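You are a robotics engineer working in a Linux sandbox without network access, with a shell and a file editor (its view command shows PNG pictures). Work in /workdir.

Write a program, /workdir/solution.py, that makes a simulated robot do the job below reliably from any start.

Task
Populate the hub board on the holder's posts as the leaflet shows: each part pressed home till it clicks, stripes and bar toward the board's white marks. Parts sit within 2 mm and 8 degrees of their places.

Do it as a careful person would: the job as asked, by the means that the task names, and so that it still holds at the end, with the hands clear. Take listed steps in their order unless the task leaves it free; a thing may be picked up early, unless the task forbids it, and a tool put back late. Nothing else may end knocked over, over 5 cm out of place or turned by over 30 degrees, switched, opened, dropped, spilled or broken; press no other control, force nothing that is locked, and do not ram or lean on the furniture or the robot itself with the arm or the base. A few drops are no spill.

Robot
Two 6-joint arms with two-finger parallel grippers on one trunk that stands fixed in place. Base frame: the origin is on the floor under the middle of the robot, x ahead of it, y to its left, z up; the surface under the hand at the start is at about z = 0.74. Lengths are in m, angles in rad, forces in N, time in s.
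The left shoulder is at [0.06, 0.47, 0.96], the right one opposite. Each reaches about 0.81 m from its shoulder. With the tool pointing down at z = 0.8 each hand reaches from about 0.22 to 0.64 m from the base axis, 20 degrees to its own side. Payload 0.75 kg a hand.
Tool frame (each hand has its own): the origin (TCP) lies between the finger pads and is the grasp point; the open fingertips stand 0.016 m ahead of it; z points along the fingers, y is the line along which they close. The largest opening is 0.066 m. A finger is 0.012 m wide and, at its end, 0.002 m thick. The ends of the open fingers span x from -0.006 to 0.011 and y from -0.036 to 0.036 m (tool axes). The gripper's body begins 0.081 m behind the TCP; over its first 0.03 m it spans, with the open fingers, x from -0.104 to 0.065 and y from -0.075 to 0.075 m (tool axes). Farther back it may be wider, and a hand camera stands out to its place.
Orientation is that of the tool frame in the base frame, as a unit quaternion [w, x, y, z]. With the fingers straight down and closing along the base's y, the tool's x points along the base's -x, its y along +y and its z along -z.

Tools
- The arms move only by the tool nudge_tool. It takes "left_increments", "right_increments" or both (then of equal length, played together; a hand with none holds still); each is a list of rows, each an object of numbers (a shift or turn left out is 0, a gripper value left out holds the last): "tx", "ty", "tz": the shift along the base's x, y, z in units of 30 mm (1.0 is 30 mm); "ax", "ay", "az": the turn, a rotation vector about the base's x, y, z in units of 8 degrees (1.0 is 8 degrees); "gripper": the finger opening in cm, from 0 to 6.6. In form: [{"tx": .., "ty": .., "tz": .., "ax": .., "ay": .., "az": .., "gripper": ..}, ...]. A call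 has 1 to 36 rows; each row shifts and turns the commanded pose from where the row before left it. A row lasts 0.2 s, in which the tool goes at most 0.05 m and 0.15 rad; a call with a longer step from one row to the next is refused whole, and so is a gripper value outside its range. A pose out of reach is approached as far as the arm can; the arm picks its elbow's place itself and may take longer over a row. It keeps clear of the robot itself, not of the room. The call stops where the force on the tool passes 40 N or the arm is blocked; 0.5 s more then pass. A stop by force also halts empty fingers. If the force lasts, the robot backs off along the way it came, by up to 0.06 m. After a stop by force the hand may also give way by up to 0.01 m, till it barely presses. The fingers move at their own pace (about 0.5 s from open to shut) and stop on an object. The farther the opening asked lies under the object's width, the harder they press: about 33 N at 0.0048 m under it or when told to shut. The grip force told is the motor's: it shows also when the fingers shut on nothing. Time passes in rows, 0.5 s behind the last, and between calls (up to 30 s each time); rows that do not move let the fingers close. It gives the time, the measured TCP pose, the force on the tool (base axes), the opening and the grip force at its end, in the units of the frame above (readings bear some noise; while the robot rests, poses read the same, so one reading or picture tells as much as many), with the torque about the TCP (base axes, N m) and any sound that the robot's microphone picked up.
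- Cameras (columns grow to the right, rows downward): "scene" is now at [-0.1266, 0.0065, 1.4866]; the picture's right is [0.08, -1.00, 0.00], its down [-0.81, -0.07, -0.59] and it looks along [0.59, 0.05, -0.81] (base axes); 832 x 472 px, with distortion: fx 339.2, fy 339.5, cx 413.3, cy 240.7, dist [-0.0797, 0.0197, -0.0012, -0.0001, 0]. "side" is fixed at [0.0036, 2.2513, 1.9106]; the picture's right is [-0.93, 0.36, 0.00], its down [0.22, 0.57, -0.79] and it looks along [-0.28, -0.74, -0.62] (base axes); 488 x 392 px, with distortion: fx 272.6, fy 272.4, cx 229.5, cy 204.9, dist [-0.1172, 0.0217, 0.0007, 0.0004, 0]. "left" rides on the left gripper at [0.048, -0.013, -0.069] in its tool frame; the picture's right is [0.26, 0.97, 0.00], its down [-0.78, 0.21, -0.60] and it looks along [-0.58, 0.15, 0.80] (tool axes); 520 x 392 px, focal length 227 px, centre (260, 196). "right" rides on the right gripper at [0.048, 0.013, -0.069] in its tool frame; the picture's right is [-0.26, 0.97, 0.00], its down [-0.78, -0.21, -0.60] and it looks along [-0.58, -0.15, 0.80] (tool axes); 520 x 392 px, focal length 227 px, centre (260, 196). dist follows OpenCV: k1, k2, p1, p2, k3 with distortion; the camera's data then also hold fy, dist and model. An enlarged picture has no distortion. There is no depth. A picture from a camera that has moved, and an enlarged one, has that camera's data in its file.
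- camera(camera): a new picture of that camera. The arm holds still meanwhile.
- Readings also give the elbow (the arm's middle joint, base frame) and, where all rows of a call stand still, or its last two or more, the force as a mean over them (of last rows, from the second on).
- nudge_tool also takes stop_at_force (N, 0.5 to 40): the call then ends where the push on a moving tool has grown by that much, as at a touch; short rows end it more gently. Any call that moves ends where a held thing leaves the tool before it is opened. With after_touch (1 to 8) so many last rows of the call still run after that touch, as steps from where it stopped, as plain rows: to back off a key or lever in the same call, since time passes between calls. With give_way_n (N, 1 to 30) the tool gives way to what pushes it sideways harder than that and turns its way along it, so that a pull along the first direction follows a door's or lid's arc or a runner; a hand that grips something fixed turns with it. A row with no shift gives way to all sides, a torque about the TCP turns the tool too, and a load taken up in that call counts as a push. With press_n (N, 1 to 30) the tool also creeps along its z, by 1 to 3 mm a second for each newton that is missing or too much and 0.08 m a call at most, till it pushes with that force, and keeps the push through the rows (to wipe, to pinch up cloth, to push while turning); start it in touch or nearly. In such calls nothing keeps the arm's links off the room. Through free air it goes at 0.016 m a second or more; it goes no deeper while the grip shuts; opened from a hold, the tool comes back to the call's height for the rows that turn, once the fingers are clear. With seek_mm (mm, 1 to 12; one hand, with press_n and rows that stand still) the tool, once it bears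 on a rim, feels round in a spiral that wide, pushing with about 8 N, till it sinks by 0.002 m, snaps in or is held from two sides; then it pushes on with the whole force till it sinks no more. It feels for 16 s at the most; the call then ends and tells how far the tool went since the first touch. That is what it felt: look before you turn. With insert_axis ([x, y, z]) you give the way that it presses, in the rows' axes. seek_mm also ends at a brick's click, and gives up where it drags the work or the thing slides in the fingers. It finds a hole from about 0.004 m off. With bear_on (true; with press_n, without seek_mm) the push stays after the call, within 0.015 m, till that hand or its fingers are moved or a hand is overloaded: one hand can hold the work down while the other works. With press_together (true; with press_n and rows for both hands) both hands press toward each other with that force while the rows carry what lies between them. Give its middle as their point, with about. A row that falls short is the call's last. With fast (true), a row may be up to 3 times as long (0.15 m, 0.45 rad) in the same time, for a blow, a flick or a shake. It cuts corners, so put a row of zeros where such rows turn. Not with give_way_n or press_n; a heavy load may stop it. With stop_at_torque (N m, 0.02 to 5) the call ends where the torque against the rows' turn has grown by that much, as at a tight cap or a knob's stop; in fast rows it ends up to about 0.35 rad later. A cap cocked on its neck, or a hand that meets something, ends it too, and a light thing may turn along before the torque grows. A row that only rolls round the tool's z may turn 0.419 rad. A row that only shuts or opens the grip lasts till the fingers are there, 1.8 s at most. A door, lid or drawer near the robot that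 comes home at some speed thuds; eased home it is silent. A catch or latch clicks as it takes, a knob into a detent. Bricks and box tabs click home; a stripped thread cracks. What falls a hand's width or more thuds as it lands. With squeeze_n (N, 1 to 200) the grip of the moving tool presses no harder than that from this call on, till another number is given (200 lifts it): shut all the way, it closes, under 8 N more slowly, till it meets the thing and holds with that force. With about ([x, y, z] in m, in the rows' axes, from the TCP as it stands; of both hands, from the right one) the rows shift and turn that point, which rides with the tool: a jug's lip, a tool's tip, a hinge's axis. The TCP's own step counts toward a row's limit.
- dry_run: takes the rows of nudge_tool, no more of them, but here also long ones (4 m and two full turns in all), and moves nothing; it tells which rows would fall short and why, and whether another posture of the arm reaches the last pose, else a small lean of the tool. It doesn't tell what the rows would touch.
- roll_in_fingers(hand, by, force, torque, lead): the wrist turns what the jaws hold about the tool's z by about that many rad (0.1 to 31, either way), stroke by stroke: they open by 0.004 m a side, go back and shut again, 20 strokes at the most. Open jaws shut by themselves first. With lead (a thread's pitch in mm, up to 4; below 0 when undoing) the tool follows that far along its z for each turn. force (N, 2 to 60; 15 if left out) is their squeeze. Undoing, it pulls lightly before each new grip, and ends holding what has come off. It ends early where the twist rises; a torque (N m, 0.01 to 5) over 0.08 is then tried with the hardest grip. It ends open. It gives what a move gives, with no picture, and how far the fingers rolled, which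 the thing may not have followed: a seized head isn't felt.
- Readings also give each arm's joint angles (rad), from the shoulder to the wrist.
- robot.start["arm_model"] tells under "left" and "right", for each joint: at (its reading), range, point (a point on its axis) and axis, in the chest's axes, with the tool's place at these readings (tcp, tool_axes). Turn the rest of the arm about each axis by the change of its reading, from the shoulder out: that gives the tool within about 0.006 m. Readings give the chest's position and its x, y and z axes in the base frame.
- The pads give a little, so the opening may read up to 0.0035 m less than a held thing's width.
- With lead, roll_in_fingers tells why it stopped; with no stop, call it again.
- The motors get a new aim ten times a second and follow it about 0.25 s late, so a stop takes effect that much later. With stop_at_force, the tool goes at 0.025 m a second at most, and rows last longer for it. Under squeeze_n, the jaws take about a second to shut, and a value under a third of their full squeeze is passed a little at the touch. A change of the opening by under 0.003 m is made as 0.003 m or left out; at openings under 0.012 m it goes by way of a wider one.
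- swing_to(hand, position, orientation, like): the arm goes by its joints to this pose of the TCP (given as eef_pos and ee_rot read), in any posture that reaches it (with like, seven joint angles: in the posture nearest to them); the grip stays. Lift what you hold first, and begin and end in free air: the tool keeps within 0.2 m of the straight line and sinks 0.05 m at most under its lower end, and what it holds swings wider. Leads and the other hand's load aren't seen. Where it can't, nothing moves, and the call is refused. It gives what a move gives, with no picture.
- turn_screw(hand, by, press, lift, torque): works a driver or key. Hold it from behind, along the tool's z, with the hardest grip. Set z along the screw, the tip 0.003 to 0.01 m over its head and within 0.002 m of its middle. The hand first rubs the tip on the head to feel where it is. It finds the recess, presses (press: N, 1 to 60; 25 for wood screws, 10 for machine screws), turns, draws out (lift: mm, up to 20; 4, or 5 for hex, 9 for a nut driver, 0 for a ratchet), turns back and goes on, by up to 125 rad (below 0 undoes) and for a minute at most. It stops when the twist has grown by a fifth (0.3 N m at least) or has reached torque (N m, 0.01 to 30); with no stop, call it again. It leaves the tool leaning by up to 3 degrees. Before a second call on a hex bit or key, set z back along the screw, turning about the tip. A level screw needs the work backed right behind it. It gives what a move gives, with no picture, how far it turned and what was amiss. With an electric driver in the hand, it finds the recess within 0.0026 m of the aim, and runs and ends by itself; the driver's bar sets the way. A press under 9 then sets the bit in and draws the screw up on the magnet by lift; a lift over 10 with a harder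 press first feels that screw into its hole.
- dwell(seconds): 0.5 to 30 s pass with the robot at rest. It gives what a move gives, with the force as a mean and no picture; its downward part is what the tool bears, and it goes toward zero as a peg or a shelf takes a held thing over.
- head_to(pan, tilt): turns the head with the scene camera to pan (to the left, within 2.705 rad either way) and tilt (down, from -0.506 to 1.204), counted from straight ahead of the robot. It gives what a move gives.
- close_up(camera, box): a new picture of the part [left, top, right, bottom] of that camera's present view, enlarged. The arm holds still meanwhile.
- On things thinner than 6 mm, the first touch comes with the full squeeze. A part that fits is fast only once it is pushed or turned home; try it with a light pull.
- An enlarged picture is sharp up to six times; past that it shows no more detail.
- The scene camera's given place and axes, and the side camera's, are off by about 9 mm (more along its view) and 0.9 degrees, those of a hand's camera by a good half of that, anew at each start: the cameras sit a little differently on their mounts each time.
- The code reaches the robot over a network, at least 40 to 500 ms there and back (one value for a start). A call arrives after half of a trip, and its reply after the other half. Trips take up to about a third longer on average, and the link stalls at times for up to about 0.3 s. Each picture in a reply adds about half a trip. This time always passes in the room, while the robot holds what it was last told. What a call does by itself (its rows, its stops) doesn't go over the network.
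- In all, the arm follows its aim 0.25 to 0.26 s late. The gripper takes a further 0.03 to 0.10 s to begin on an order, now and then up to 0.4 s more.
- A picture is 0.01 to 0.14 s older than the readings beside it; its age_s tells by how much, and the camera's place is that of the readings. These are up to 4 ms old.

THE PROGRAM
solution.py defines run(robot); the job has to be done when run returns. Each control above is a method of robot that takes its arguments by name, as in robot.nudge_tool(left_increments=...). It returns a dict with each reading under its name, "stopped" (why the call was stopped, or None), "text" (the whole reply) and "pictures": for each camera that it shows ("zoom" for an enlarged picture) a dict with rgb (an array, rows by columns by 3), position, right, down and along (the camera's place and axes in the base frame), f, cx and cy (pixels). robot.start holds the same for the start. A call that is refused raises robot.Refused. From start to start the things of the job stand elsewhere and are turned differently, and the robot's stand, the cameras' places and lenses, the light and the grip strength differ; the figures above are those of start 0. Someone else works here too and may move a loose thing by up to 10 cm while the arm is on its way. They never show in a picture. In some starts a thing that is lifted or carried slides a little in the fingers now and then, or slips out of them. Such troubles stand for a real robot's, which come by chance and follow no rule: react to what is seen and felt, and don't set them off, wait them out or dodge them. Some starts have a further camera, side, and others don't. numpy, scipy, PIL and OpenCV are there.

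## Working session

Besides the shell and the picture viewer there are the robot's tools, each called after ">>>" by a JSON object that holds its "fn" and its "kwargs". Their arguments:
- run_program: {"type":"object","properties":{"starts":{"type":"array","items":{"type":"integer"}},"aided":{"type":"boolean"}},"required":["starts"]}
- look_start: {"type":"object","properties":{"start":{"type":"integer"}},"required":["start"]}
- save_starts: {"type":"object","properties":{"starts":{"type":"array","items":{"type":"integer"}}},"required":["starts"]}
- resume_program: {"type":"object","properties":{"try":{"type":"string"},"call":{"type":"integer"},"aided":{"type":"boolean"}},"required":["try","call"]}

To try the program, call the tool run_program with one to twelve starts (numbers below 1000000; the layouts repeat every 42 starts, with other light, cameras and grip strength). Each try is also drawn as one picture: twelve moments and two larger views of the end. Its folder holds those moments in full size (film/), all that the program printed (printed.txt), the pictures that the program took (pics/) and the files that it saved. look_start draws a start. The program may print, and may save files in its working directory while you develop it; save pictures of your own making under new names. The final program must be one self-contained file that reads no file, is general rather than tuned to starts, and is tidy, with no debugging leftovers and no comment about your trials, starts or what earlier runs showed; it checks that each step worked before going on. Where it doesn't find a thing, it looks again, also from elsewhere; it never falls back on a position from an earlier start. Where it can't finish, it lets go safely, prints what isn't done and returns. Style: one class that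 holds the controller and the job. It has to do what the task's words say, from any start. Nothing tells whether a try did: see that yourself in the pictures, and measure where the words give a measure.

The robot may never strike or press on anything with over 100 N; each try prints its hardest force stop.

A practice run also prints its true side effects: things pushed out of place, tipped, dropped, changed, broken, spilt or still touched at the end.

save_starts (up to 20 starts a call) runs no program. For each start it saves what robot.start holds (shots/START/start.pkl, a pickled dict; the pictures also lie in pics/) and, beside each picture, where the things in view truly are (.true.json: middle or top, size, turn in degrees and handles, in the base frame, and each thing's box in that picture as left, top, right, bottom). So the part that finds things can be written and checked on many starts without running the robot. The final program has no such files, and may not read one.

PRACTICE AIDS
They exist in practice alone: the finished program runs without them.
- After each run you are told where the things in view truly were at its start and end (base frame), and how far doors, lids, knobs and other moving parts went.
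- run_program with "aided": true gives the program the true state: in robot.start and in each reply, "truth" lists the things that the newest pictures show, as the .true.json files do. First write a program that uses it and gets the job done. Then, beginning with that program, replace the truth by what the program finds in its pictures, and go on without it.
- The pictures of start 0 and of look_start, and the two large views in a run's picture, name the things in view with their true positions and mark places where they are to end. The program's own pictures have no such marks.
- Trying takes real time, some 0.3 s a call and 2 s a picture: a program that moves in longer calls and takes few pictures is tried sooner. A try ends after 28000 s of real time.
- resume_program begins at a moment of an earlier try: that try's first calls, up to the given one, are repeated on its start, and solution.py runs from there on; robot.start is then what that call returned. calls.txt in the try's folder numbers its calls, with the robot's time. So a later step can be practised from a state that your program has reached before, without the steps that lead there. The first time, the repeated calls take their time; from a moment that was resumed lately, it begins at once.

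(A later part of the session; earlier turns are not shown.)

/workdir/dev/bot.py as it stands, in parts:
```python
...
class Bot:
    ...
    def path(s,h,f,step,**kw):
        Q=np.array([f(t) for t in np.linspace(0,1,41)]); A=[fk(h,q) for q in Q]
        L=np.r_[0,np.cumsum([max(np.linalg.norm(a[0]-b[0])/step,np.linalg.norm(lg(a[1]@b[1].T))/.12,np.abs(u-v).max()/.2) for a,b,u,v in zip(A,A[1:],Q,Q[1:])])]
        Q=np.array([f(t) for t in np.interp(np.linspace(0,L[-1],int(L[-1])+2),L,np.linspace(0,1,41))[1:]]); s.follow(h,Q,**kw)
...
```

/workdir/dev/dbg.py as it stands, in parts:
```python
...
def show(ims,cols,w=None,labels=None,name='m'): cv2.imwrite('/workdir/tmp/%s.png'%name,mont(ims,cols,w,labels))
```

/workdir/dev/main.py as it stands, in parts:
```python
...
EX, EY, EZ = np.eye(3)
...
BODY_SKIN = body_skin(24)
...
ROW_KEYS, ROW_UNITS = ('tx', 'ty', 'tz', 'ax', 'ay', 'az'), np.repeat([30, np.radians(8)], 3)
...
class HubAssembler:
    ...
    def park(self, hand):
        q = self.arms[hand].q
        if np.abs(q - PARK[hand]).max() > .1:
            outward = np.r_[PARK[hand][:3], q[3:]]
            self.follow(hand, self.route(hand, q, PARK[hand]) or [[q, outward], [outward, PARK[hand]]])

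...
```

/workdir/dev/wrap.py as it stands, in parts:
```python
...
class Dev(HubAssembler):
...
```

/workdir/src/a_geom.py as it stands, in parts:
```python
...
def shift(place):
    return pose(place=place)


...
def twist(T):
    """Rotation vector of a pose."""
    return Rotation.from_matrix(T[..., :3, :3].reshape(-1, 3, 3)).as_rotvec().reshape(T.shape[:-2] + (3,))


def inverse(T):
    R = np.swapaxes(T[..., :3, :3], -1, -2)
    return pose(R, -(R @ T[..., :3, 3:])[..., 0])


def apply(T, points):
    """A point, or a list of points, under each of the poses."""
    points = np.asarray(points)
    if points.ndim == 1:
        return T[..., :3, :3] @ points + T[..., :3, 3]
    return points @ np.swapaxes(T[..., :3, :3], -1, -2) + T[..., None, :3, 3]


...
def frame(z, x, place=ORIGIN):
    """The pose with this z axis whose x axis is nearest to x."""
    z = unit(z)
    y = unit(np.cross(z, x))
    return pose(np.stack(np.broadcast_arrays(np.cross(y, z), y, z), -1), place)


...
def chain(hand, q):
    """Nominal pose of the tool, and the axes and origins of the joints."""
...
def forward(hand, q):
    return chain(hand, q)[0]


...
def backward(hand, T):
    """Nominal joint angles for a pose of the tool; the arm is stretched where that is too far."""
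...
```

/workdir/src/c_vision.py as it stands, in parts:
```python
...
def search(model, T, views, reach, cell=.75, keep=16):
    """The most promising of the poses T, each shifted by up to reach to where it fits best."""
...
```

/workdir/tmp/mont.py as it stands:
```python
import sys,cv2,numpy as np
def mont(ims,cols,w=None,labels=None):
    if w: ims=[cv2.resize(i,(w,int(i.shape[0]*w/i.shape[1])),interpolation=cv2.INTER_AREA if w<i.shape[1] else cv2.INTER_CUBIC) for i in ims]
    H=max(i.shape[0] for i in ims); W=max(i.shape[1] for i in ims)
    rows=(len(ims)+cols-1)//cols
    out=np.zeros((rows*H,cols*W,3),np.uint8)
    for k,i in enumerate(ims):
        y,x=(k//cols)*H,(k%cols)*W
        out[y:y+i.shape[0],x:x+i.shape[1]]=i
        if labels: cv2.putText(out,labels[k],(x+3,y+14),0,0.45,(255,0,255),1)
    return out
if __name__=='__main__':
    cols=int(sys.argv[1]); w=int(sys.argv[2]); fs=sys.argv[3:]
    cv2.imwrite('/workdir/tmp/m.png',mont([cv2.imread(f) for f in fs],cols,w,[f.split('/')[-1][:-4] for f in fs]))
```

>>> {"fn": "run_program", "kwargs": {"starts": [0,24,31,7], "aided": true}}

```text
start 0: the program crashed; ended at 80 s after 34 calls; force stops 0; side effects: none; picture: runs/034_start0/film.png
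truly, at the start (base frame, m): large hub board middle [0.516, 0.145, 0.769], turned -90.0 degrees; upright usb socket middle [0.322, 0.211, 0.753], turned -118.0 degrees; small capacitor middle [0.329, -0.122, 0.754], turned 101.0 degrees; square usb socket middle [0.297, 0.115, 0.755], turned -147.0 degrees; box fuse middle [0.344, 0.031, 0.752], turned -138.0 degrees; small capacitor middle [0.536, -0.104, 0.754], turned -45.0 degrees; large capacitor middle [0.326, -0.052, 0.756], turned 38.0 degrees; upright usb socket middle [0.32, -0.006, 0.753], turned 173.0 degrees; tall crystal middle [0.322, -0.084, 0.752], turned -12.0 degrees; small capacitor middle [0.308, 0.068, 0.754], turned 59.0 degrees; upright usb socket middle [0.477, -0.134, 0.753], turned -34.0 degrees; power jack middle [0.358, 0.077, 0.755], turned 143.0 degrees; chip module middle [0.259, -0.167, 0.746], turned 103.0 degrees; small capacitor middle [0.52, -0.248, 0.744], turned -148.0 degrees; box fuse middle [0.441, 0.141, 0.752], turned -164.0 degrees; choke coil middle [0.549, -0.161, 0.756], turned 37.0 degrees
truly, at the end (base frame, m): large hub board middle [0.516, 0.145, 0.769], turned -90.0 degrees; upright usb socket middle [0.322, 0.211, 0.753], turned -118.0 degrees; small capacitor middle [0.329, -0.122, 0.754], turned 101.0 degrees; square usb socket middle [0.297, 0.115, 0.755], turned -147.0 degrees; small capacitor middle [0.536, -0.104, 0.754], turned -45.0 degrees; large capacitor middle [0.326, -0.052, 0.756], turned 38.0 degrees; upright usb socket middle [0.32, -0.006, 0.753], turned 173.0 degrees; tall crystal middle [0.322, -0.084, 0.752], turned -12.0 degrees; upright usb socket middle [0.477, -0.134, 0.753], turned -34.0 degrees; box fuse middle [0.444, -0.233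, 0.744], turned -1.0 degrees; power jack middle [0.358, 0.077, 0.755], turned 143.0 degrees; chip module middle [0.259, -0.167, 0.746], turned 103.0 degrees; small capacitor middle [0.52, -0.248, 0.744], turned -148.0 degrees; box fuse middle [0.441, 0.141, 0.752], turned -164.0 degrees; choke coil middle [0.549, -0.161, 0.756], turned 37.0 degrees; upright usb socket middle [0.286, -0.234, 0.747], turned -9.0 degrees
Traceback (most recent call last):
  File "solution.py", line 7, in run
    for h in HANDS: j.calibrate(h,sights); j.log(h,j.arms[h].calibration/CALIBRATION_SPREAD)
                    ~~~~~~~~~~~^^^^^^^^^^
  File "/workdir/dev/main.py", line 1036, in calibrate
    self.travel(hand, q, 66)
    ~~~~~~~~~~~^^^^^^^^^^^^^
  File "/workdir/dev/main.py", line 929, in travel
    self.follow(hand, legs, gap=gap)
    ~~~~~~~~~~~^^^^^^^^^^^^^^^^^^^^^
  File "/workdir/dev/main.py", line 881, in follow
    self.send(hand, aims, gap)
    ~~~~~~~~~^^^^^^^^^^^^^^^^^
  File "/workdir/dev/wrap.py", line 23, in send
    try: super().send(hand,aims,gap,rest)
         ~~~~~~~~~~~~^^^^^^^^^^^^^^^^^^^^
  File "/workdir/dev/main.py", line 871, in send
    raise RuntimeError(f"the {hand} arm fell short: {self.reply['stopped'] or 'out of reach'}")
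RuntimeError: the right arm fell short: out of reach

start 24: the program ran to its end; ended at 318 s after 157 calls; force stops 0; side effects: none; picture: runs/034_start24/film.png
truly, at the start (base frame, m): large hub board middle [0.566, 0.145, 0.769], turned -90.0 degrees; upright usb socket middle [0.352, 0.047, 0.753], turned 180.0 degrees; small capacitor middle [0.423, 0.065, 0.754], turned 26.0 degrees; square usb socket middle [0.387, -0.008, 0.755], turned -17.0 degrees; box fuse middle [0.332, -0.035, 0.742], turned -62.0 degrees; small capacitor middle [0.329, 0.145, 0.748], turned 179.0 degrees; large capacitor middle [0.651, 0.191, 0.746], turned -70.0 degrees; upright usb socket middle [0.33, 0.009, 0.746], turned -43.0 degrees; tall crystal middle [0.616, -0.006, 0.752], turned -137.0 degrees; small capacitor middle [0.355, -0.041, 0.754], turned -15.0 degrees; upright usb socket middle [0.61, -0.141, 0.753], turned 56.0 degrees; box fuse middle [0.38, -0.214, 0.752], turned 126.0 degrees; power jack middle [0.534, -0.103, 0.755], turned 11.0 degrees; chip module middle [0.375, -0.162, 0.756], turned -54.0 degrees; small capacitor middle [0.339, -0.253, 0.744], turned -156.0 degrees; box fuse middle [0.35, -0.093, 0.752], turned -159.0 degrees
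truly, at the end (base frame, m): large hub board middle [0.566, 0.145, 0.769], turned -90.0 degrees; upright usb socket middle [0.352, 0.047, 0.753], turned 180.0 degrees; box fuse middle [0.42, 0.182, 0.76], turned 36.0 degrees; square usb socket middle [0.387, -0.008, 0.755], turned -17.0 degrees; box fuse middle [0.332, -0.035, 0.742], turned -62.0 degrees; large capacitor middle [0.651, 0.191, 0.746], turned -70.0 degrees; upright usb socket middle [0.33, 0.009, 0.746], turned -43.0 degrees; small capacitor middle [0.355, -0.041, 0.754], turned -15.0 degrees; upright usb socket middle [0.61, -0.141, 0.753], turned 56.0 degrees; box fuse middle [0.38, -0.214, 0.752], turned 126.0 degrees; power jack middle [0.534, -0.103, 0.755], turned 11.0 degrees; chip module middle [0.375, -0.162, 0.756], turned -54.0 degrees; small capacitor middle [0.339, -0.253, 0.744], turned -156.0 degrees; box fuse middle [0.35, -0.093, 0.752], turned -159.0 degrees; choke coil middle [0.383, -0.124, 0.756], turned 9.0 degrees; upright usb socket middle [0.547, -0.266, 0.743], turned 144.0 degrees

start 31: the program crashed; ended at 99 s after 37 calls; force stops 0; side effects: none; picture: runs/034_start31/film.png
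truly, at the start (base frame, m): large hub board middle [0.566, 0.245, 0.769], turned -90.0 degrees; upright usb socket middle [0.414, 0.157, 0.753], turned 66.0 degrees; small capacitor middle [0.39, 0.175, 0.754], turned 11.0 degrees; box fuse middle [0.391, 0.045, 0.752], turned -15.0 degrees; square usb socket middle [0.529, -0.005, 0.755], turned -54.0 degrees; box fuse middle [0.33, 0.214, 0.742], turned 146.0 degrees; small capacitor middle [0.432, 0.1, 0.754], turned -2.0 degrees; large capacitor middle [0.434, 0.179, 0.756], turned 5.0 degrees; upright usb socket middle [0.652, 0.257, 0.743], turned 30.0 degrees; tall crystal middle [0.492, 0.234, 0.752], turned 135.0 degrees; small capacitor middle [0.351, 0.168, 0.754], turned 146.0 degrees; upright usb socket middle [0.349, -0.037, 0.753], turned 89.0 degrees; box fuse middle [0.334, -0.129, 0.742], turned 90.0 degrees; power jack middle [0.383, 0.077, 0.755], turned 152.0 degrees; chip module middle [0.519, -0.04, 0.756], turned 86.0 degrees; small capacitor middle [0.555, -0.133, 0.744], turned -109.0 degrees
truly, at the end (base frame, m): large hub board middle [0.566, 0.245, 0.769], turned -90.0 degrees; upright usb socket middle [0.414, 0.157, 0.753], turned 66.0 degrees; small capacitor middle [0.39, 0.175, 0.754], turned 11.0 degrees; box fuse middle [0.391, 0.045, 0.752], turned -15.0 degrees; square usb socket middle [0.529, -0.005, 0.755], turned -54.0 degrees; box fuse middle [0.33, 0.214, 0.742], turned 146.0 degrees; small capacitor middle [0.432, 0.1, 0.754], turned -2.0 degrees; large capacitor middle [0.434, 0.179, 0.756], turned 5.0 degrees; upright usb socket middle [0.652, 0.257, 0.743], turned 30.0 degrees; tall crystal middle [0.492, 0.234, 0.752], turned 135.0 degrees; small capacitor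 middle [0.351, 0.168, 0.754], turned 146.0 degrees; upright usb socket middle [0.349, -0.037, 0.753], turned 89.0 degrees; box fuse middle [0.334, -0.129, 0.742], turned 90.0 degrees; power jack middle [0.383, 0.077, 0.755], turned 152.0 degrees; chip module middle [0.519, -0.04, 0.756], turned 86.0 degrees; small capacitor middle [0.555, -0.133, 0.744], turned -109.0 degrees
Traceback (most recent call last):
  File "solution.py", line 7, in run
    for h in HANDS: j.calibrate(h,sights); j.log(h,j.arms[h].calibration/CALIBRATION_SPREAD)
                    ~~~~~~~~~~~^^^^^^^^^^
  File "/workdir/dev/main.py", line 1036, in calibrate
    self.travel(hand, q, 66)
    ~~~~~~~~~~~^^^^^^^^^^^^^
  File "/workdir/dev/main.py", line 929, in travel
    self.follow(hand, legs, gap=gap)
    ~~~~~~~~~~~^^^^^^^^^^^^^^^^^^^^^
  File "/workdir/dev/main.py", line 881, in follow
    self.send(hand, aims, gap)
    ~~~~~~~~~^^^^^^^^^^^^^^^^^
  File "/workdir/dev/wrap.py", line 23, in send
    try: super().send(hand,aims,gap,rest)
         ~~~~~~~~~~~~^^^^^^^^^^^^^^^^^^^^
  File "/workdir/dev/main.py", line 871, in send
    raise RuntimeError(f"the {hand} arm fell short: {self.reply['stopped'] or 'out of reach'}")
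RuntimeError: the right arm fell short: out of reach

start 7: the program crashed; ended at 21 s after 9 calls; force stops 0; side effects: none; picture: runs/034_start7/film.png
truly, at the start (base frame, m): large hub board middle [0.516, 0.045, 0.769], turned -90.0 degrees; upright usb socket middle [0.281, 0.069, 0.751], turned -3.0 degrees; small capacitor middle [0.34, -0.108, 0.754], turned -57.0 degrees; square usb socket middle [0.274, 0.046, 0.746], turned -96.0 degrees; box fuse middle [0.299, -0.115, 0.752], turned 26.0 degrees; small capacitor middle [0.324, -0.143, 0.754], turned 14.0 degrees; large capacitor middle [0.586, -0.115, 0.756], turned 6.0 degrees; upright usb socket middle [0.44, 0.09, 0.753], turned -77.0 degrees; small capacitor middle [0.359, -0.147, 0.754], turned -61.0 degrees; upright usb socket middle [0.487, -0.252, 0.753], turned -70.0 degrees; box fuse middle [0.485, -0.377, 0.742], turned -174.0 degrees; power jack middle [0.568, -0.07, 0.755], turned 105.0 degrees; chip module middle [0.325, -0.23, 0.756], turned -34.0 degrees; small capacitor middle [0.321, -0.381, 0.744], turned -4.0 degrees; box fuse middle [0.332, -0.066, 0.752], turned -117.0 degrees; choke coil middle [0.443, -0.255, 0.763], turned -90.0 degrees
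truly, at the end (base frame, m): large hub board middle [0.516, 0.045, 0.769], turned -90.0 degrees; upright usb socket middle [0.281, 0.069, 0.751], turned -3.0 degrees; small capacitor middle [0.34, -0.108, 0.754], turned -57.0 degrees; square usb socket middle [0.274, 0.046, 0.746], turned -96.0 degrees; box fuse middle [0.299, -0.115, 0.752], turned 26.0 degrees; small capacitor middle [0.324, -0.143, 0.754], turned 14.0 degrees; large capacitor middle [0.586, -0.115, 0.756], turned 6.0 degrees; upright usb socket middle [0.44, 0.09, 0.753], turned -77.0 degrees; small capacitor middle [0.359, -0.147, 0.754], turned -61.0 degrees; upright usb socket middle [0.487, -0.252, 0.753], turned -70.0 degrees; box fuse middle [0.485, -0.377, 0.742], turned -174.0 degrees; power jack middle [0.568, -0.07, 0.755], turned 105.0 degrees; chip module middle [0.325, -0.23, 0.756], turned -34.0 degrees; small capacitor middle [0.321, -0.381, 0.744], turned -4.0 degrees; box fuse middle [0.332, -0.066, 0.752], turned -117.0 degrees; choke coil middle [0.443, -0.255, 0.763], turned -90.0 degrees
Traceback (most recent call last):
  File "solution.py", line 7, in run
    for h in HANDS: j.calibrate(h,sights); j.log(h,j.arms[h].calibration/CALIBRATION_SPREAD)
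                    ~~~~~~~~~~~^^^^^^^^^^
  File "/workdir/dev/main.py", line 1036, in calibrate
    self.travel(hand, q, 66)
    ~~~~~~~~~~~^^^^^^^^^^^^^
  File "/workdir/dev/main.py", line 929, in travel
    self.follow(hand, legs, gap=gap)
    ~~~~~~~~~~~^^^^^^^^^^^^^^^^^^^^^
  File "/workdir/dev/main.py", line 881, in follow
    self.send(hand, aims, gap)
    ~~~~~~~~~^^^^^^^^^^^^^^^^^
  File "/workdir/dev/wrap.py", line 23, in send
    try: super().send(hand,aims,gap,rest)
         ~~~~~~~~~~~~^^^^^^^^^^^^^^^^^^^^
  File "/workdir/dev/main.py", line 871, in send
    raise RuntimeError(f"the {hand} arm fell short: {self.reply['stopped'] or 'out of reach'}")
RuntimeError: the left arm fell short: out of reach
```

```bash
cd /workdir; wc -l src/*; for s in 0 24 31 7; do echo == $s; cat runs/034_start$s/log.txt | cut -c1-420; done; ls runs/034_start24 | head -20; tail -3 runs/034_start24/calls.txt | cut -c1-300
```

```text
  267 src/a_geom.py
  212 src/b_kit.py
  289 src/c_vision.py
   32 src/d_plan.py
  274 src/e_job.py
 1074 total
== 0
5 t6 mat [439.3    0.48 750.  ] -1.552393496671853
29 t62 left [-0.72 -0.19 -0.49  1.21 -0.17 -0.09  0.12  0.97 -0.05  0.14  1.06 -1.53 -0.71  0.67  0.37 -0.09  0.32 -0.14]
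34 t80 TEXT right hand out of reach, approached as far as the arm can: row 5 (row 5: the arm would meet the robot's body; short by 0.006 m and 0.0 rad)
== 24
5 t6 mat [477.   14.5 750. ] -1.5707963267948963
37 t83 left [-0.32  0.36  0.31  0.6   0.33  0.94 -0.64 -0.45 -0.15 -1.05  0.81  0.01 -0.04 -1.15  0.17 -0.14  0.44 -0.09]
65 t159 right [-1.04  0.37  0.29  1.64 -0.42 -0.17 -0.31 -0.41  0.02  0.87 -0.42 -1.8   1.08 -0.65 -0.53 -0.15 -0.41  0.18]
65 t159 res 0.2455568389355059 1.023987077524061 {'mat': (array([477. ,  14.5, 750. ]), np.float64(-1.5707963267948963)), 'left foam': (array([415.71, 152.83, 757.66]), np.float64(-1.5594295514718985)), 'right foam': (array([ 450.94, -147.14,  757.83]), np.float64(-1.5595410890548935)), 'board on risers': (array([563.29, 153.78, 765.71]), np.float64(-1.5596470886988274))}
65 t159 CK cal real 97
98 t202 CK survey real 123
108 t225 cycle 1.74 -0.1,-1.5,1.8 0.1,-0.1,-0.3 1.3,-0.4,0.6 -0.4,0.0,-0.5 0.0,0.0,-0.3 0.7,0.3,-0.1 -0.4,0.2,0.3 -0.5,0.1,-1.3 0.7,0.3,-1.1
117 t235 direct 0.1,0.0,-1.9 -0.1,-0.5,-1.3 -0.7,0.2,-0.8 0.9,-1.5,1.9 -0.6,-0.4,0.5 -0.5,1.7,-2.6 -1.0,-2.3,2.5 0.4,0.1,-1.1 0.5,0.2,-0.7
128 t267 cycle 1.36 -0.7,-1.0,1.8 0.3,0.1,1.2 -0.2,1.2,-0.4 0.0,-0.8,-0.2 0.4,0.6,0.7 0.7,-1.0,1.2 -0.3,0.3,-0.7 0.4,-0.4,-1.0 0.2,0.2,-0.3
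137 t277 direct 0.9,0.7,1.1 -0.1,-0.9,2.0 -0.9,-0.6,-1.0 0.9,0.8,0.8 -0.5,-0.2,-0.7 -0.5,0.0,-0.2 0.7,-1.3,2.0 -0.3,1.1,0.3 0.5,-1.3,0.5
148 t308 cycle 1.27 1.2,-1.4,1.2 0.1,0.7,0.2 0.6,-1.0,1.7 0.1,1.0,0.1 0.8,0.6,-0.9 -0.6,0.5,-0.6 0.7,0.1,-0.2 0.2,0.6,0.5 -0.2,-0.9,1.4
157 t318 direct 0.1,-0.7,0.1 0.2,-0.4,0.1 -0.1,0.2,-0.0 2.3,-0.6,1.8 1.1,-0.7,1.7 -1.8,-0.1,-0.3 -0.5,1.3,-1.8 -0.1,0.5,-0.7 1.4,-0.8,0.9
157 t318 CK end real 185
== 31
5 t6 mat [478.29  78.23 750.  ] -1.5829908082683146
32 t82 left [ 0.28  0.52  0.26  0.59 -0.6   2.63 -0.43 -0.05 -0.27 -0.06  0.03 -0.02 -0.11 -1.12 -0.15 -0.23 -0.17  0.11]
37 t99 TEXT right hand out of reach, approached as far as the arm can: row 10 (row 10: the arm would meet the robot's body; short by 0.005 m and 0.0 rad)
== 7
5 t6 mat [ 427.26 -113.12  750.  ] -1.579568113635345
9 t21 TEXT left hand out of reach, approached as far as the arm can: row 10 (row 10: the arm would meet the robot's body; short by 0.006 m and 0.087 rad)
calls.txt
ck_0065_cal.pkl
ck_0098_survey.pkl
ck_0157_end.pkl
film
film.png
log.txt
moves.pkl
p0004.pkl
p0005.pkl
p0007.pkl
p0009.pkl
p0012.pkl
p0015.pkl
p0018.pkl
p0020.pkl
p0023.pkl
p0025.pkl
p0027.pkl
p0029.pkl
155 315.5 s nudge_tool
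156 316.7 s nudge_tool
157 317.5 s nudge_tool
```

```bash
cd /workdir; python - <<'E'
import sys; sys.path.insert(0,'/workdir/dev')
from dbg import *
for s,row in((0,5),(31,10),(7,10)):
    m=pickle.load(open(f'runs/034_start{s}/moves.pkl','rb'))[-1]; h=m['h']; print(s,h,len(m['aims']))
    for q in [m['aims'][row-2],m['aims'][row-1],m['aims'][-1],m['q']]:
        T,ax,o=chain(h,q); print('  q',q,'tcp',T[:3,3],'wrist',o[3],'d405',apply(T,[-85,0,-113]),'z',T[:3,2],'fold %.0f'%(-85*np.sin(q[4])*np.cos(q[5])-87*np.cos(q[4])))
E
grep -l "robot's body" runs/*/printed.txt; grep -h "robot's body" runs/0[0-2]*/printed.txt | cut -c1-260 | head
```

```text
0 right 42
  q [0.55 0.59 1.36 0.26 1.42 0.95] tcp [ 420.15 -190.8   878.78] wrist [ 483.08 -212.87 1067.02] d405 [ 526.83 -240.49  957.17] z [-0.32  0.11 -0.94] fold -62
  q [0.57 0.58 1.37 0.22 1.42 0.87] tcp [ 413.72 -189.63  876.54] wrist [ 474.08 -202.68 1066.45] d405 [ 523.48 -225.87  957.98] z [-0.3   0.07 -0.95] fold -67
  q [ 1.44  0.65  1.79 -1.09  1.27 -1.63] tcp [ 279.08 -103.18  832.27] wrist [115.15 -51.84 934.11] d405 [ 140.72 -129.68  844.51] z [ 0.82 -0.26 -0.51] fold -21
  q [ 1.44  0.6   1.79 -1.07  1.32 -1.7 ] tcp [ 280.5  -106.17  854.47] wrist [117.07 -49.41 954.22] d405 [ 141.75 -130.33  867.14] z [ 0.82 -0.28 -0.5 ] fold -11
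31 right 46
  q [0.55 0.76 1.14 0.42 1.42 0.34] tcp [ 446.84 -135.9   860.81] wrist [ 514.07 -189.02 1041.2 ] d405 [ 564.78 -153.01  936.92] z [-0.34  0.27 -0.9 ] fold -92
  q [0.58 0.75 1.14 0.37 1.42 0.27] tcp [ 442.34 -133.76  862.4 ] wrist [ 505.73 -178.26 1046.47] d405 [ 557.48 -137.73  944.39] z [-0.32  0.22 -0.92] fold -94
  q [ 1.39  0.93  1.22 -1.13  1.38 -2.  ] tcp [328.29   3.14 838.77] wrist [156.22  48.16 929.57] d405 [192.13 -33.94 847.64] z [ 0.86 -0.23 -0.45] fold 18
  q [ 1.38  0.92  1.2  -1.11  1.41 -2.06] tcp [329.28   0.1  848.33] wrist [158.85  51.51 938.83] d405 [192.64 -34.36 859.92] z [ 0.85 -0.26 -0.45] fold 26
7 left 51
  q [0.72 0.64 1.3  0.3  1.4  0.86] tcp [373.59 115.9  866.91] wrist [ 440.    135.2  1054.26] d405 [489.05 144.02 943.54] z [-0.33 -0.1  -0.94] fold -70
  q [0.75 0.62 1.33 0.25 1.39 0.79] tcp [368.81 117.56 868.03] wrist [ 428.6   128.81 1058.24] d405 [483.17 132.55 949.84] z [-0.3  -0.06 -0.95] fold -75
  q [ 1.57  0.55  2.01 -1.46  1.02 -1.61] tcp [229.12  56.87 834.16] wrist [ 60.26  97.76 932.62] d405 [125.65 152.49 846.18] z [ 0.85 -0.2  -0.49] fold -43
  q [ 1.53  0.48  1.98 -1.33  1.06 -1.63] tcp [245.43  67.47 864.28] wrist [ 74.74  90.21 965.41] d405 [128.69 146.82 872.53] z [ 0.85 -0.11 -0.51] fold -38
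```

```bash
cd /workdir; cat > solution.py <<'E'
import sys,re; sys.path.insert(0,'/workdir/dev')
from wrap import *
def run(robot):
    j=Dev(robot); j.park('left'); j.park('right'); h='left'
    for name,z,x in(('d405 down',[.85,-.1,-.5],EZ),('cam down',[.85,-.1,-.5],-EZ),('rail down',[.85,-.1,-.5],EY),('vert',[0,0,-1.],-EY)):
        for X,Y in product((180,230,280,320,350,380),(100,)):
            T=frame(z,x,[X,Y,900]); q=backward(h,T)
            P=forward(h,np.linspace(j.arms[h].aim,q,5)); st=np.c_[np.diff(P[:,:3,3],axis=0),twist(P[1:]@inverse(P[:-1]))]/ROW_UNITS
            rows=[dict(zip(ROW_KEYS,s.tolist())) for s in st]+[dict(tz=-6/30)]*32
            t=robot.dry_run(left_increments=rows)['text']; m=re.search(r'row (\d+)',t)
            if m and 'every' not in t:
                n=int(m.group(1)); T2=shift(-(n-4)*6*EZ)@T; B=apply(T2,BODY_SKIN); low=B[np.argsort(B[:,2])[:1]][0]
                print(name,X,'row',n,'tcp z',T2[2,3],'low',low,'body' if 'body' in t else t[:120])
            else: print(name,X,'free')
E
cat > tmp/v1.py <<'E'
import sys,glob; sys.path.insert(0,'/workdir/dev')
from dbg import *
d=sys.argv[1]; a,b=int(sys.argv[2]),int(sys.argv[3])
fs=[f for f in sorted(glob.glob(f'/workdir/runs/{d}/p*.pkl')) if a<=int(f[-8:-4])<=b]
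P=[pickle.load(open(f,'rb')) for f in fs]
show([p.rgb[...,::-1] for p in P],int(sys.argv[4]),int(sys.argv[5]),[str(p.n) for p in P])
E
python tmp/v1.py 034_start24 66 98 4 460
```

```text
(no output)
```

>>> {"fn": "run_program", "kwargs": {"starts": [0]}}

```text
start 0: the program ran to its end; ended at 11 s after 26 calls; force stops 0; side effects: none; picture: runs/035_start0/film.png
truly, at the start (base frame, m): large hub board middle [0.516, 0.145, 0.769], turned -90.0 degrees; upright usb socket middle [0.322, 0.211, 0.753], turned -118.0 degrees; small capacitor middle [0.329, -0.122, 0.754], turned 101.0 degrees; square usb socket middle [0.297, 0.115, 0.755], turned -147.0 degrees; box fuse middle [0.344, 0.031, 0.752], turned -138.0 degrees; small capacitor middle [0.536, -0.104, 0.754], turned -45.0 degrees; large capacitor middle [0.326, -0.052, 0.756], turned 38.0 degrees; upright usb socket middle [0.32, -0.006, 0.753], turned 173.0 degrees; tall crystal middle [0.322, -0.084, 0.752], turned -12.0 degrees; small capacitor middle [0.308, 0.068, 0.754], turned 59.0 degrees; upright usb socket middle [0.477, -0.134, 0.753], turned -34.0 degrees; power jack middle [0.358, 0.077, 0.755], turned 143.0 degrees; chip module middle [0.259, -0.167, 0.746], turned 103.0 degrees; small capacitor middle [0.52, -0.248, 0.744], turned -148.0 degrees; box fuse middle [0.441, 0.141, 0.752], turned -164.0 degrees; choke coil middle [0.549, -0.161, 0.756], turned 37.0 degrees
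truly, at the end (base frame, m): large hub board middle [0.516, 0.145, 0.769], turned -90.0 degrees; upright usb socket middle [0.322, 0.211, 0.753], turned -118.0 degrees; small capacitor middle [0.329, -0.122, 0.754], turned 101.0 degrees; square usb socket middle [0.297, 0.115, 0.755], turned -147.0 degrees; small capacitor middle [0.536, -0.104, 0.754], turned -45.0 degrees; large capacitor middle [0.326, -0.052, 0.756], turned 38.0 degrees; upright usb socket middle [0.32, -0.006, 0.753], turned 173.0 degrees; tall crystal middle [0.322, -0.084, 0.752], turned -12.0 degrees; upright usb socket middle [0.477, -0.134, 0.753], turned -34.0 degrees; box fuse middle [0.444, -0.233, 0.744], turned -1.0 degrees; power jack middle [0.358, 0.077, 0.755], turned 143.0 degrees; chip module middle [0.259, -0.167, 0.746], turned 103.0 degrees; small capacitor middle [0.52, -0.248, 0.744], turned -148.0 degrees; box fuse middle [0.441, 0.141, 0.752], turned -164.0 degrees; choke coil middle [0.549, -0.161, 0.756], turned 37.0 degrees; upright usb socket middle [0.286, -0.234, 0.747], turned -9.0 degrees
d405 down 180 row 10 tcp z 864.0 low [ 42.78  93.99 812.33] body
d405 down 230 row 10 tcp z 864.0 low [ 92.78  93.99 812.33] body
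d405 down 280 row 10 tcp z 864.0 low [142.78  93.99 812.33] body
d405 down 320 row 10 tcp z 864.0 low [182.78  93.99 812.33] body
d405 down 350 row 28 tcp z 756.0 low [212.78  93.99 704.33] body
d405 down 380 free
cam down 180 row 13 tcp z 846.0 low [ 91.77 118.43 823.17] body
cam down 230 row 14 tcp z 840.0 low [141.77 118.43 817.17] body
cam down 280 row 14 tcp z 840.0 low [191.77 118.43 817.17] body
cam down 320 row 23 tcp z 786.0 low [231.77 118.43 763.17] body
cam down 350 row 28 tcp z 756.0 low [261.77 118.43 733.17] body
cam down 380 free
rail down 180 row 10 tcp z 864.0 low [ 83.61 136.01 833.69] body
rail down 230 row 11 tcp z 858.0 low [133.61 136.01 827.69] body
rail down 280 row 12 tcp z 852.0 low [183.61 136.01 821.69] body
rail down 320 row 23 tcp z 786.0 low [223.61 136.01 755.69] body
rail down 350 row 29 tcp z 750.0 low [253.61 136.01 719.69] body
rail down 380 free
vert 180 row 13 tcp z 846.0 low [188.  71. 912.] body
vert 230 row 21 tcp z 798.0 low [238.  71. 864.] body
vert 280 free
vert 320 free
vert 350 free
vert 380 free
```

View /workdir/tmp/m.png

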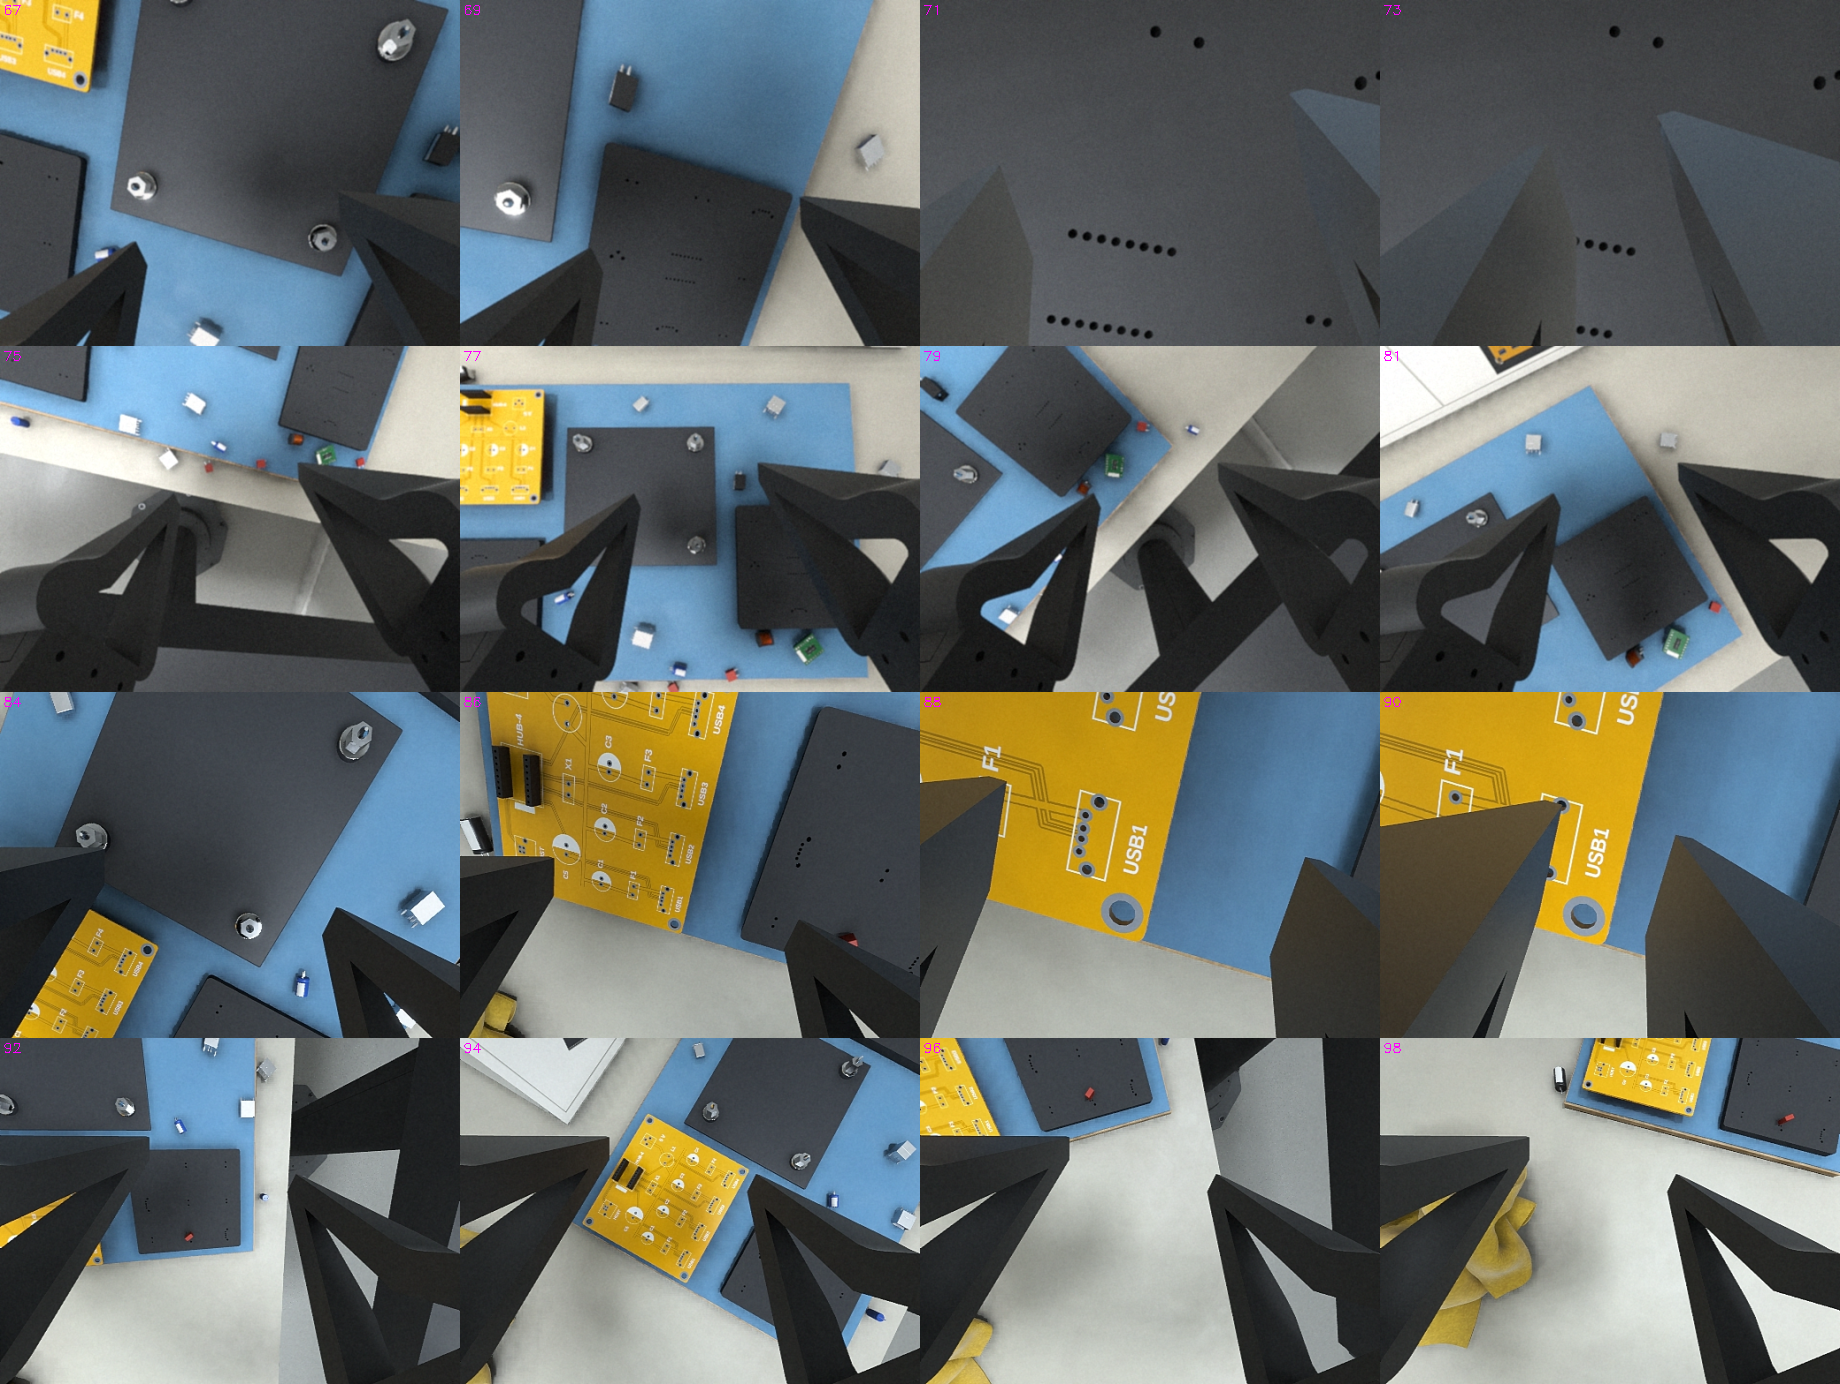

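```bash
cd /workdir; python - <<'E'
import sys; sys.path.insert(0,'/workdir/dev')
from dbg import *
np.set_printoptions(precision=1)
M=pickle.load(open('runs/034_start24/moves.pkl','rb'))
for m in M:
    if 100<=m['n']<=108 or 120<=m['n']<=128 or 140<=m['n']<=148:
        if m['n'] in(100,120,140): ref=m['aims'][-1]; print(ref,len(m['aims']),(m['aims']-ref)[:,1]*1e3)
        print(m['n'],'aim',(m['aims'][-1]-ref)*1e3,'aim-q',(m['aims'][-1]-m['q'])*1e3)
print('travel')
for m in M[:60]:
    if len(m['aims'])>8: print(m['n'],m['h'],(m['aims'][-1]-m['q'])*1e3, np.sign(m['aims'][-1]-m['aims'][-3]))
E
```

```text
[ 0.8  0.4  1.8 -0.   0.6  3. ] 6 [-34.8 -37.6 -27.5  -2.8  -0.8   0. ]
100 aim [0. 0. 0. 0. 0. 0.] aim-q [  1.    8.4   9.6  19.6 -12.2 -16.5]
101 aim [ 2.3 -0.4 -5.7 -1.3  6.1  3.4] aim-q [  0.8   7.6  14.1  19.3 -20.3 -11.6]
102 aim [ 2.3  0.1 -6.  -1.3  5.9  3.4] aim-q [  1.2   9.1   8.2  13.  -15.8  -6.3]
103 aim [ 1.6  1.1 -9.1 -1.   7.9  2.5] aim-q [ -0.5   9.   11.2  23.4 -16.9 -19.3]
104 aim [ 1.8  1.2 -8.2 -1.1  7.   2.8] aim-q [ -0.3   9.1  11.3  21.5 -18.  -20.9]
105 aim [ 1.8  1.4 -8.1 -1.1  6.6  2.7] aim-q [ -2.6  10.3   8.5  24.8 -14.5 -19.2]
106 aim [ 1.   1.8 -8.6 -0.7  6.8  1.6] aim-q [ -0.7   7.5  12.5  21.5 -17.7 -17. ]
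107 aim [ 1.1  1.  -7.8 -0.8  6.8  1.8] aim-q [ -0.4  11.   11.5  21.4 -17.  -19.9]
108 aim [ 1.4  1.6 -6.3 -0.8  4.6  2.1] aim-q [  0.2  12.2  11.6  13.6 -20.1  -9.6]
[ 0.9  0.7  1.4 -0.8  0.6 -2. ] 9 [-14.5 -25.2 -31.6 -35.7 -37.3 -27.7  -2.7  -0.7   0. ]
120 aim [0. 0. 0. 0. 0. 0.] aim-q [ 2.   7.6  8.3  8.  -9.4 -4.8]
121 aim [ 2.1 -1.8 -2.8  3.8  4.6 -3.4] aim-q [ -0.1   6.1   5.   20.9  -7.  -21.8]
122 aim [ 1.7 -2.7 -3.5  5.5  5.5 -5.6] aim-q [ -0.    5.8   9.5  15.5  -7.3 -16.1]
123 aim [ 1.2 -3.9 -0.4  3.8  3.8 -3.9] aim-q [ 3.1  9.7  4.2  7.2 -3.5 -8.2]
124 aim [ 1.6 -2.7 -2.2  4.3  4.5 -4.3] aim-q [  0.6   5.3   9.9   7.2  -8.6 -10.8]
125 aim [ 0.9 -3.8 -1.6  5.   4.4 -5.5] aim-q [  0.7   7.7   1.9  14.8  -5.5 -16.2]
126 aim [ 0.9 -2.9 -5.5  8.   6.6 -9.2] aim-q [  1.5   7.3   8.    6.5  -8.  -10.4]
127 aim [ 1.  -2.9 -4.2  6.6  5.7 -7.5] aim-q [  1.   11.6   0.1  14.9  -3.6 -17.8]
128 aim [ 0.9 -1.2 -5.7  6.4  5.5 -7.3] aim-q [  0.5  10.8   0.1  18.4  -2.1 -20.9]
[1.  0.7 1.3 0.  1.1 2.5] 8 [-23.3 -29.1 -34.8 -37.  -28.   -4.5  -0.7   0. ]
140 aim [0. 0. 0. 0. 0. 0.] aim-q [  8.6   8.8   9.4 -12.3 -15.8   2.5]
141 aim [ -0.3   4.3 -11.9  -0.2   7.6   0.2] aim-q [  7.5   9.3   7.7 -12.  -10.    2.5]
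142 aim [ -0.8   3.2 -10.2  -0.2   7.1  -0.3] aim-q [  6.9   7.    7.   -8.3 -14.1   0. ]
143 aim [ -0.7   4.  -14.8  -0.3  10.8   0.1] aim-q [  7.1   6.4  10.6 -12.6 -12.9   0.2]
144 aim [ -1.3   2.7 -12.4  -0.2   9.8  -0.6] aim-q [  6.2  11.    5.3 -14.   -9.3   1.8]
145 aim [ -2.3   3.3 -11.8  -0.1   8.6  -1.7] aim-q [ 5.4  9.6  8.6 -7.9 -9.9 -1.1]
146 aim [-2.1  2.4 -9.1 -0.1  6.8 -1.7] aim-q [  5.9  11.9   3.7 -13.6  -7.2   0.8]
147 aim [-2.8  3.1 -9.9  0.   7.  -2.3] aim-q [  4.9   5.5  13.9 -11.3 -15.9   0.2]
148 aim [-3.2  2.  -8.7  0.   6.9 -2.8] aim-q [  7.    4.6  11.6 -12.3 -15.7   4.5]
travel
6 left [  6.3  -0.7  -3.2 -16.4  -1.9   7.4] [ 1.  1. -1. -1.  1. -1.]
11 left [ -9.1 -46.   49.5  27.4 -52.7 -45. ] [-1. -1. -1.  1. -1.  1.]
14 left [  3.9  14.3  -3.8 -54.6  20.   48.4] [ 1.  1. -1. -1.  1.  1.]
17 left [ -2.4 -18.1  34.2  68.9 -42.6 -77.9] [-1. -1.  1.  1.  1.  1.]
19 left [  6.6  -3.2   9.1 -28.5 -22.2  32.3] [ 1.  1. -1. -1.  1.  1.]
22 left [   2.1    6.4   33.6  159.   -38.2 -156.4] [ 1.  1.  1.  1. -1. -1.]
24 left [ -3.6   4.4  32.1  26.9 -33.1 -44.6] [ 1.  1.  1.  1. -1. -1.]
26 left [  3.7  -1.2  18.4  27.9 -19.7 -42.3] [ 1.  1. -1.  1. -1. -1.]
28 left [ -2.6  14.7  17.    8.8 -19.8 -19.2] [-1.  1.  1.  1. -1. -1.]
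30 left [  5.4  19.5  20.5  72.5   8.3 -57.1] [ 1.  1.  1.  1. -1. -1.]
32 left [ -1.5  10.4  -4.1  16.9  24.6 -12. ] [ 1.  1. -1.  1.  1. -1.]
38 left [ 12.5 -16.   45.2 -29.2 -42.3  35.1] [-1. -1.  1. -1.  1.  1.]
39 right [ -8.5  -1.1  -4.4  23.1  -0.5 -13.1] [-1.  1. -1.  1.  1.  1.]
42 right [  7.7 -32.4  26.3 -10.  -27.8  26.3] [ 1. -1.  1. -1. -1. -1.]
44 right [ -0.7  -1.3   8.1  26.6 -37.4 -25.8] [-1.  1. -1.  1. -1.  1.]
47 right [  -7.5   44.1   23.5  120.7   45.3 -134.2] [-1.  1.  1.  1.  1. -1.]
49 right [-10.6  13.4  17.7  23.3 -11.9 -39.9] [-1.  1.  1.  1. -1. -1.]
52 right [  8.2   0.8  10.2 -52.2 -16.1  66.2] [ 1.  1. -1. -1. -1. -1.]
54 right [  3.6   8.5   3.2 -65.4  24.   64.6] [ 1.  1. -1. -1.  1.  1.]
56 right [  8.1  18.4   8.9  -0.  -10.6  18.7] [ 1.  1.  1. -1. -1.  1.]
60 right [ -8.7   5.3  21.9  18.6 -25.7 -33.4] [-1.  1.  1.  1. -1. -1.]
62 right [ -1.1   8.2  11.3  46.3 -16.  -45.5] [ 1.  1.  1.  1. -1.  1.]
66 right [  2.8   1.3  17.5 -33.3 -23.9  28.7] [-1.  1. -1. -1.  1. -1.]
78 right [ -3.2 -22.2  26.8  18.8 -24.   -3.4] [ 1. -1.  1.  1.  1.  1.]
82 right [-10.6 -34.2  59.6  10.7 -62.8 -18.4] [-1. -1.  1.  1.  1.  1.]
83 left [ -0.5  -7.4   9.   14.3 -19.   -5.4] [ 1.  1. -1.  1. -1.  1.]
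95 left [  3.1 -13.8  18.7 -17.2 -16.5  -0.4] [-1. -1.  1. -1.  1. -1.]
99 left [ -4.8 -19.   21.9  31.3 -29.7 -16.5] [ 1. -1.  1. -1. -1.  1.]
101 left [  0.8   7.6  14.1  19.3 -20.3 -11.6] [ 1.  1.  1.  1. -1. -1.]
103 left [ -0.5   9.   11.2  23.4 -16.9 -19.3] [ 1.  1.  1.  1. -1. -1.]
```

```bash
cd /workdir; python - <<'E'
import sys,glob; sys.path.insert(0,'/workdir/dev')
from dbg import *
np.set_printoptions(precision=0)
M=pickle.load(open('runs/034_start24/moves.pkl','rb'))
P={int(f[-8:-4]):f for f in glob.glob('runs/034_start24/p*.pkl')}
for m in M[:24]:
    h=m['h']
    if not len(m['aims']): continue
    A,B=forward(h,m['aims'][-1]),forward(h,m['q']); A0,B0=forward(h,m['aim0']),forward(h,m['q0'])
    s=''
    if m['n']+1 in P: p=pickle.load(open(P[m['n']+1],'rb')); s=(p.q-p.q0)*1e3
    print(m['n'],h[0],len(m['aims']),'before',A0[:3,3]-B0[:3,3],twist(A0@inverse(B0))*1e3,'after',A[:3,3]-B[:3,3],twist(A@inverse(B))*1e3,'later',s)
E
head -12 runs/034_start24/calls.txt | cut -c1-200
```

```text
1 r 7 before [0. 0. 0.] [0. 0. 0.] after [-0. -2. -2.] [ 4. -6. -6.] later 
2 l 8 before [-0.  0. -0.] [ 0.  0. -0.] after [ 0.  1. -3.] [ 2. -8. -3.] later 
6 l 14 before [-0.  1.  0.] [ -1. -11.  -2.] after [ 1. -2.  2.] [ -1. -19.  -7.] later [ 0.  1. -2.  1. -1. -1.]
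8 l 7 before [ 0. -1. -1.] [ 7. -9. -5.] after [ 1.  1. -2.] [  4. -15.   9.] later [-0.  1. -3.  1.  0. -0.]
11 l 37 before [ 0.  2. -5.] [10. -4.  4.] after [ 4.  2. 13.] [-30. -59.   8.] later [ 0.  1. -2.  1.  0.  1.]
14 l 65 before [ 4.  1. 13.] [-19. -42.   8.] after [-0. -3. -2.] [-12. -19.  -6.] later [ 0.  1. -0. -4.  1.  5.]
17 l 42 before [-0. -2. -3.] [-2. -9. -4.] after [1. 3. 3.] [-10. -41.  12.] later [-1.  1. -2.  1.  1. -2.]
19 l 12 before [-0.  2.  5.] [ -9. -24.   9.] after [-1. -3.  2.] [-17. -15.   3.] later [-1.  0.  1.  2. -2. -2.]
22 l 38 before [-1. -2. -2.] [-3. -7.  2.] after [-0.  3. -9.] [-13. -14.  18.] later [ 0.  1. -1.  2. -0.  1.]
24 l 15 before [-2.  2. -9.] [ 0. -4.  6.] after [ -2.   2. -10.] [ -8. -13.   5.] later [ 0.  1. -0.  1. -0. -0.]
26 l 18 before [-2.  2. -9.] [-2.  0.  5.] after [-1. -2. -2.] [-14. -17.   3.] later [ 0.  1. -1.  2. -1. -2.]
28 l 14 before [-1. -1. -4.] [-5. -7.  1.] after [ -2.   2. -12.] [ 7.  8. 12.] later [-0.  1.  1.  2. -0. -2.]
30 l 11 before [ -3.   2. -11.] [ 6. 17.  9.] after [ -6.   1. -12.] [-3. 21. 10.] later [ 0.  2. -1.  4.  2. -2.]
32 l 12 before [ -5.   0. -10.] [ 3. 18.  2.] after [-1. -2. -1.] [-19.   6.  -7.] later [-0.  2. -0.  4.  3. -4.]
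34 l 5 before [-1. -2. -3.] [-6.  5. -5.] after [-1. -2. -4.] [-10.   7.  -5.] later [ 0.  1.  1.  5.  4. -4.]
36 l 5 before [-0. -1. -4.] [-1.  4. -3.] after [-4. -3. -6.] [ -2.  10. -12.] later [-0.  1. -0.  1.  2. -0.]
38 l 18 before [-3. -2. -5.] [ 2.  6. -8.] after [-3.  4. -8.] [ 18. -25.  13.] later 
39 r 19 before [ 1. -0.  0.] [ 2. -4.  1.] after [3. 1. 4.] [27. -5. -6.] later [ 2.  2. -6. -1.  1.  5.]
42 r 43 before [ 1. -1. -0.] [15.  4. -4.] after [-3.  3.  8.] [ 41. -14.  16.] later [-0.  5. -8.  1.  2. -4.]
44 r 26 before [-2.  1.  8.] [ 27. -10.  12.] after [3. 3. 2.] [ 28. -16.  -6.] later [-0.  5. -8. -3.  4.  4.]
47 r 37 before [ 2.  1. -1.] [14. -6. -7.] after [ -2.  -2. -12.] [20. -9. -8.] later [ 4.  2. -4.  0. -3.  2.]
49 r 33 before [-3. -3. -9.] [10.  4. -5.] after [-1. -3. -8.] [10. -3. -7.] later [ 2.  3. -3. -0. -1.  2.]
52 r 38 before [-2. -3. -7.] [ 5.  5. -6.] after [-3.  4.  1.] [ 31. -14.   1.] later [ 1.  4. -9.  4.  4. -6.]
54 r 13 before [-2.  2. -2.] [13. -8.  5.] after [ 1. -0. -3.] [  4. -17.  -9.] later [  1.   3.  -5.  12.   0. -13.]
1 2.1 s nudge_tool
2 4.3 s nudge_tool
3 5.5 s head_to
4 5.6 s camera
5 5.8 s close_up
6 9.3 s nudge_tool
7 9.4 s close_up
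8 11.6 s nudge_tool
9 11.7 s close_up
10 20.1 s nudge_tool
11 20.9 s nudge_tool
12 20.9 s close_up
```

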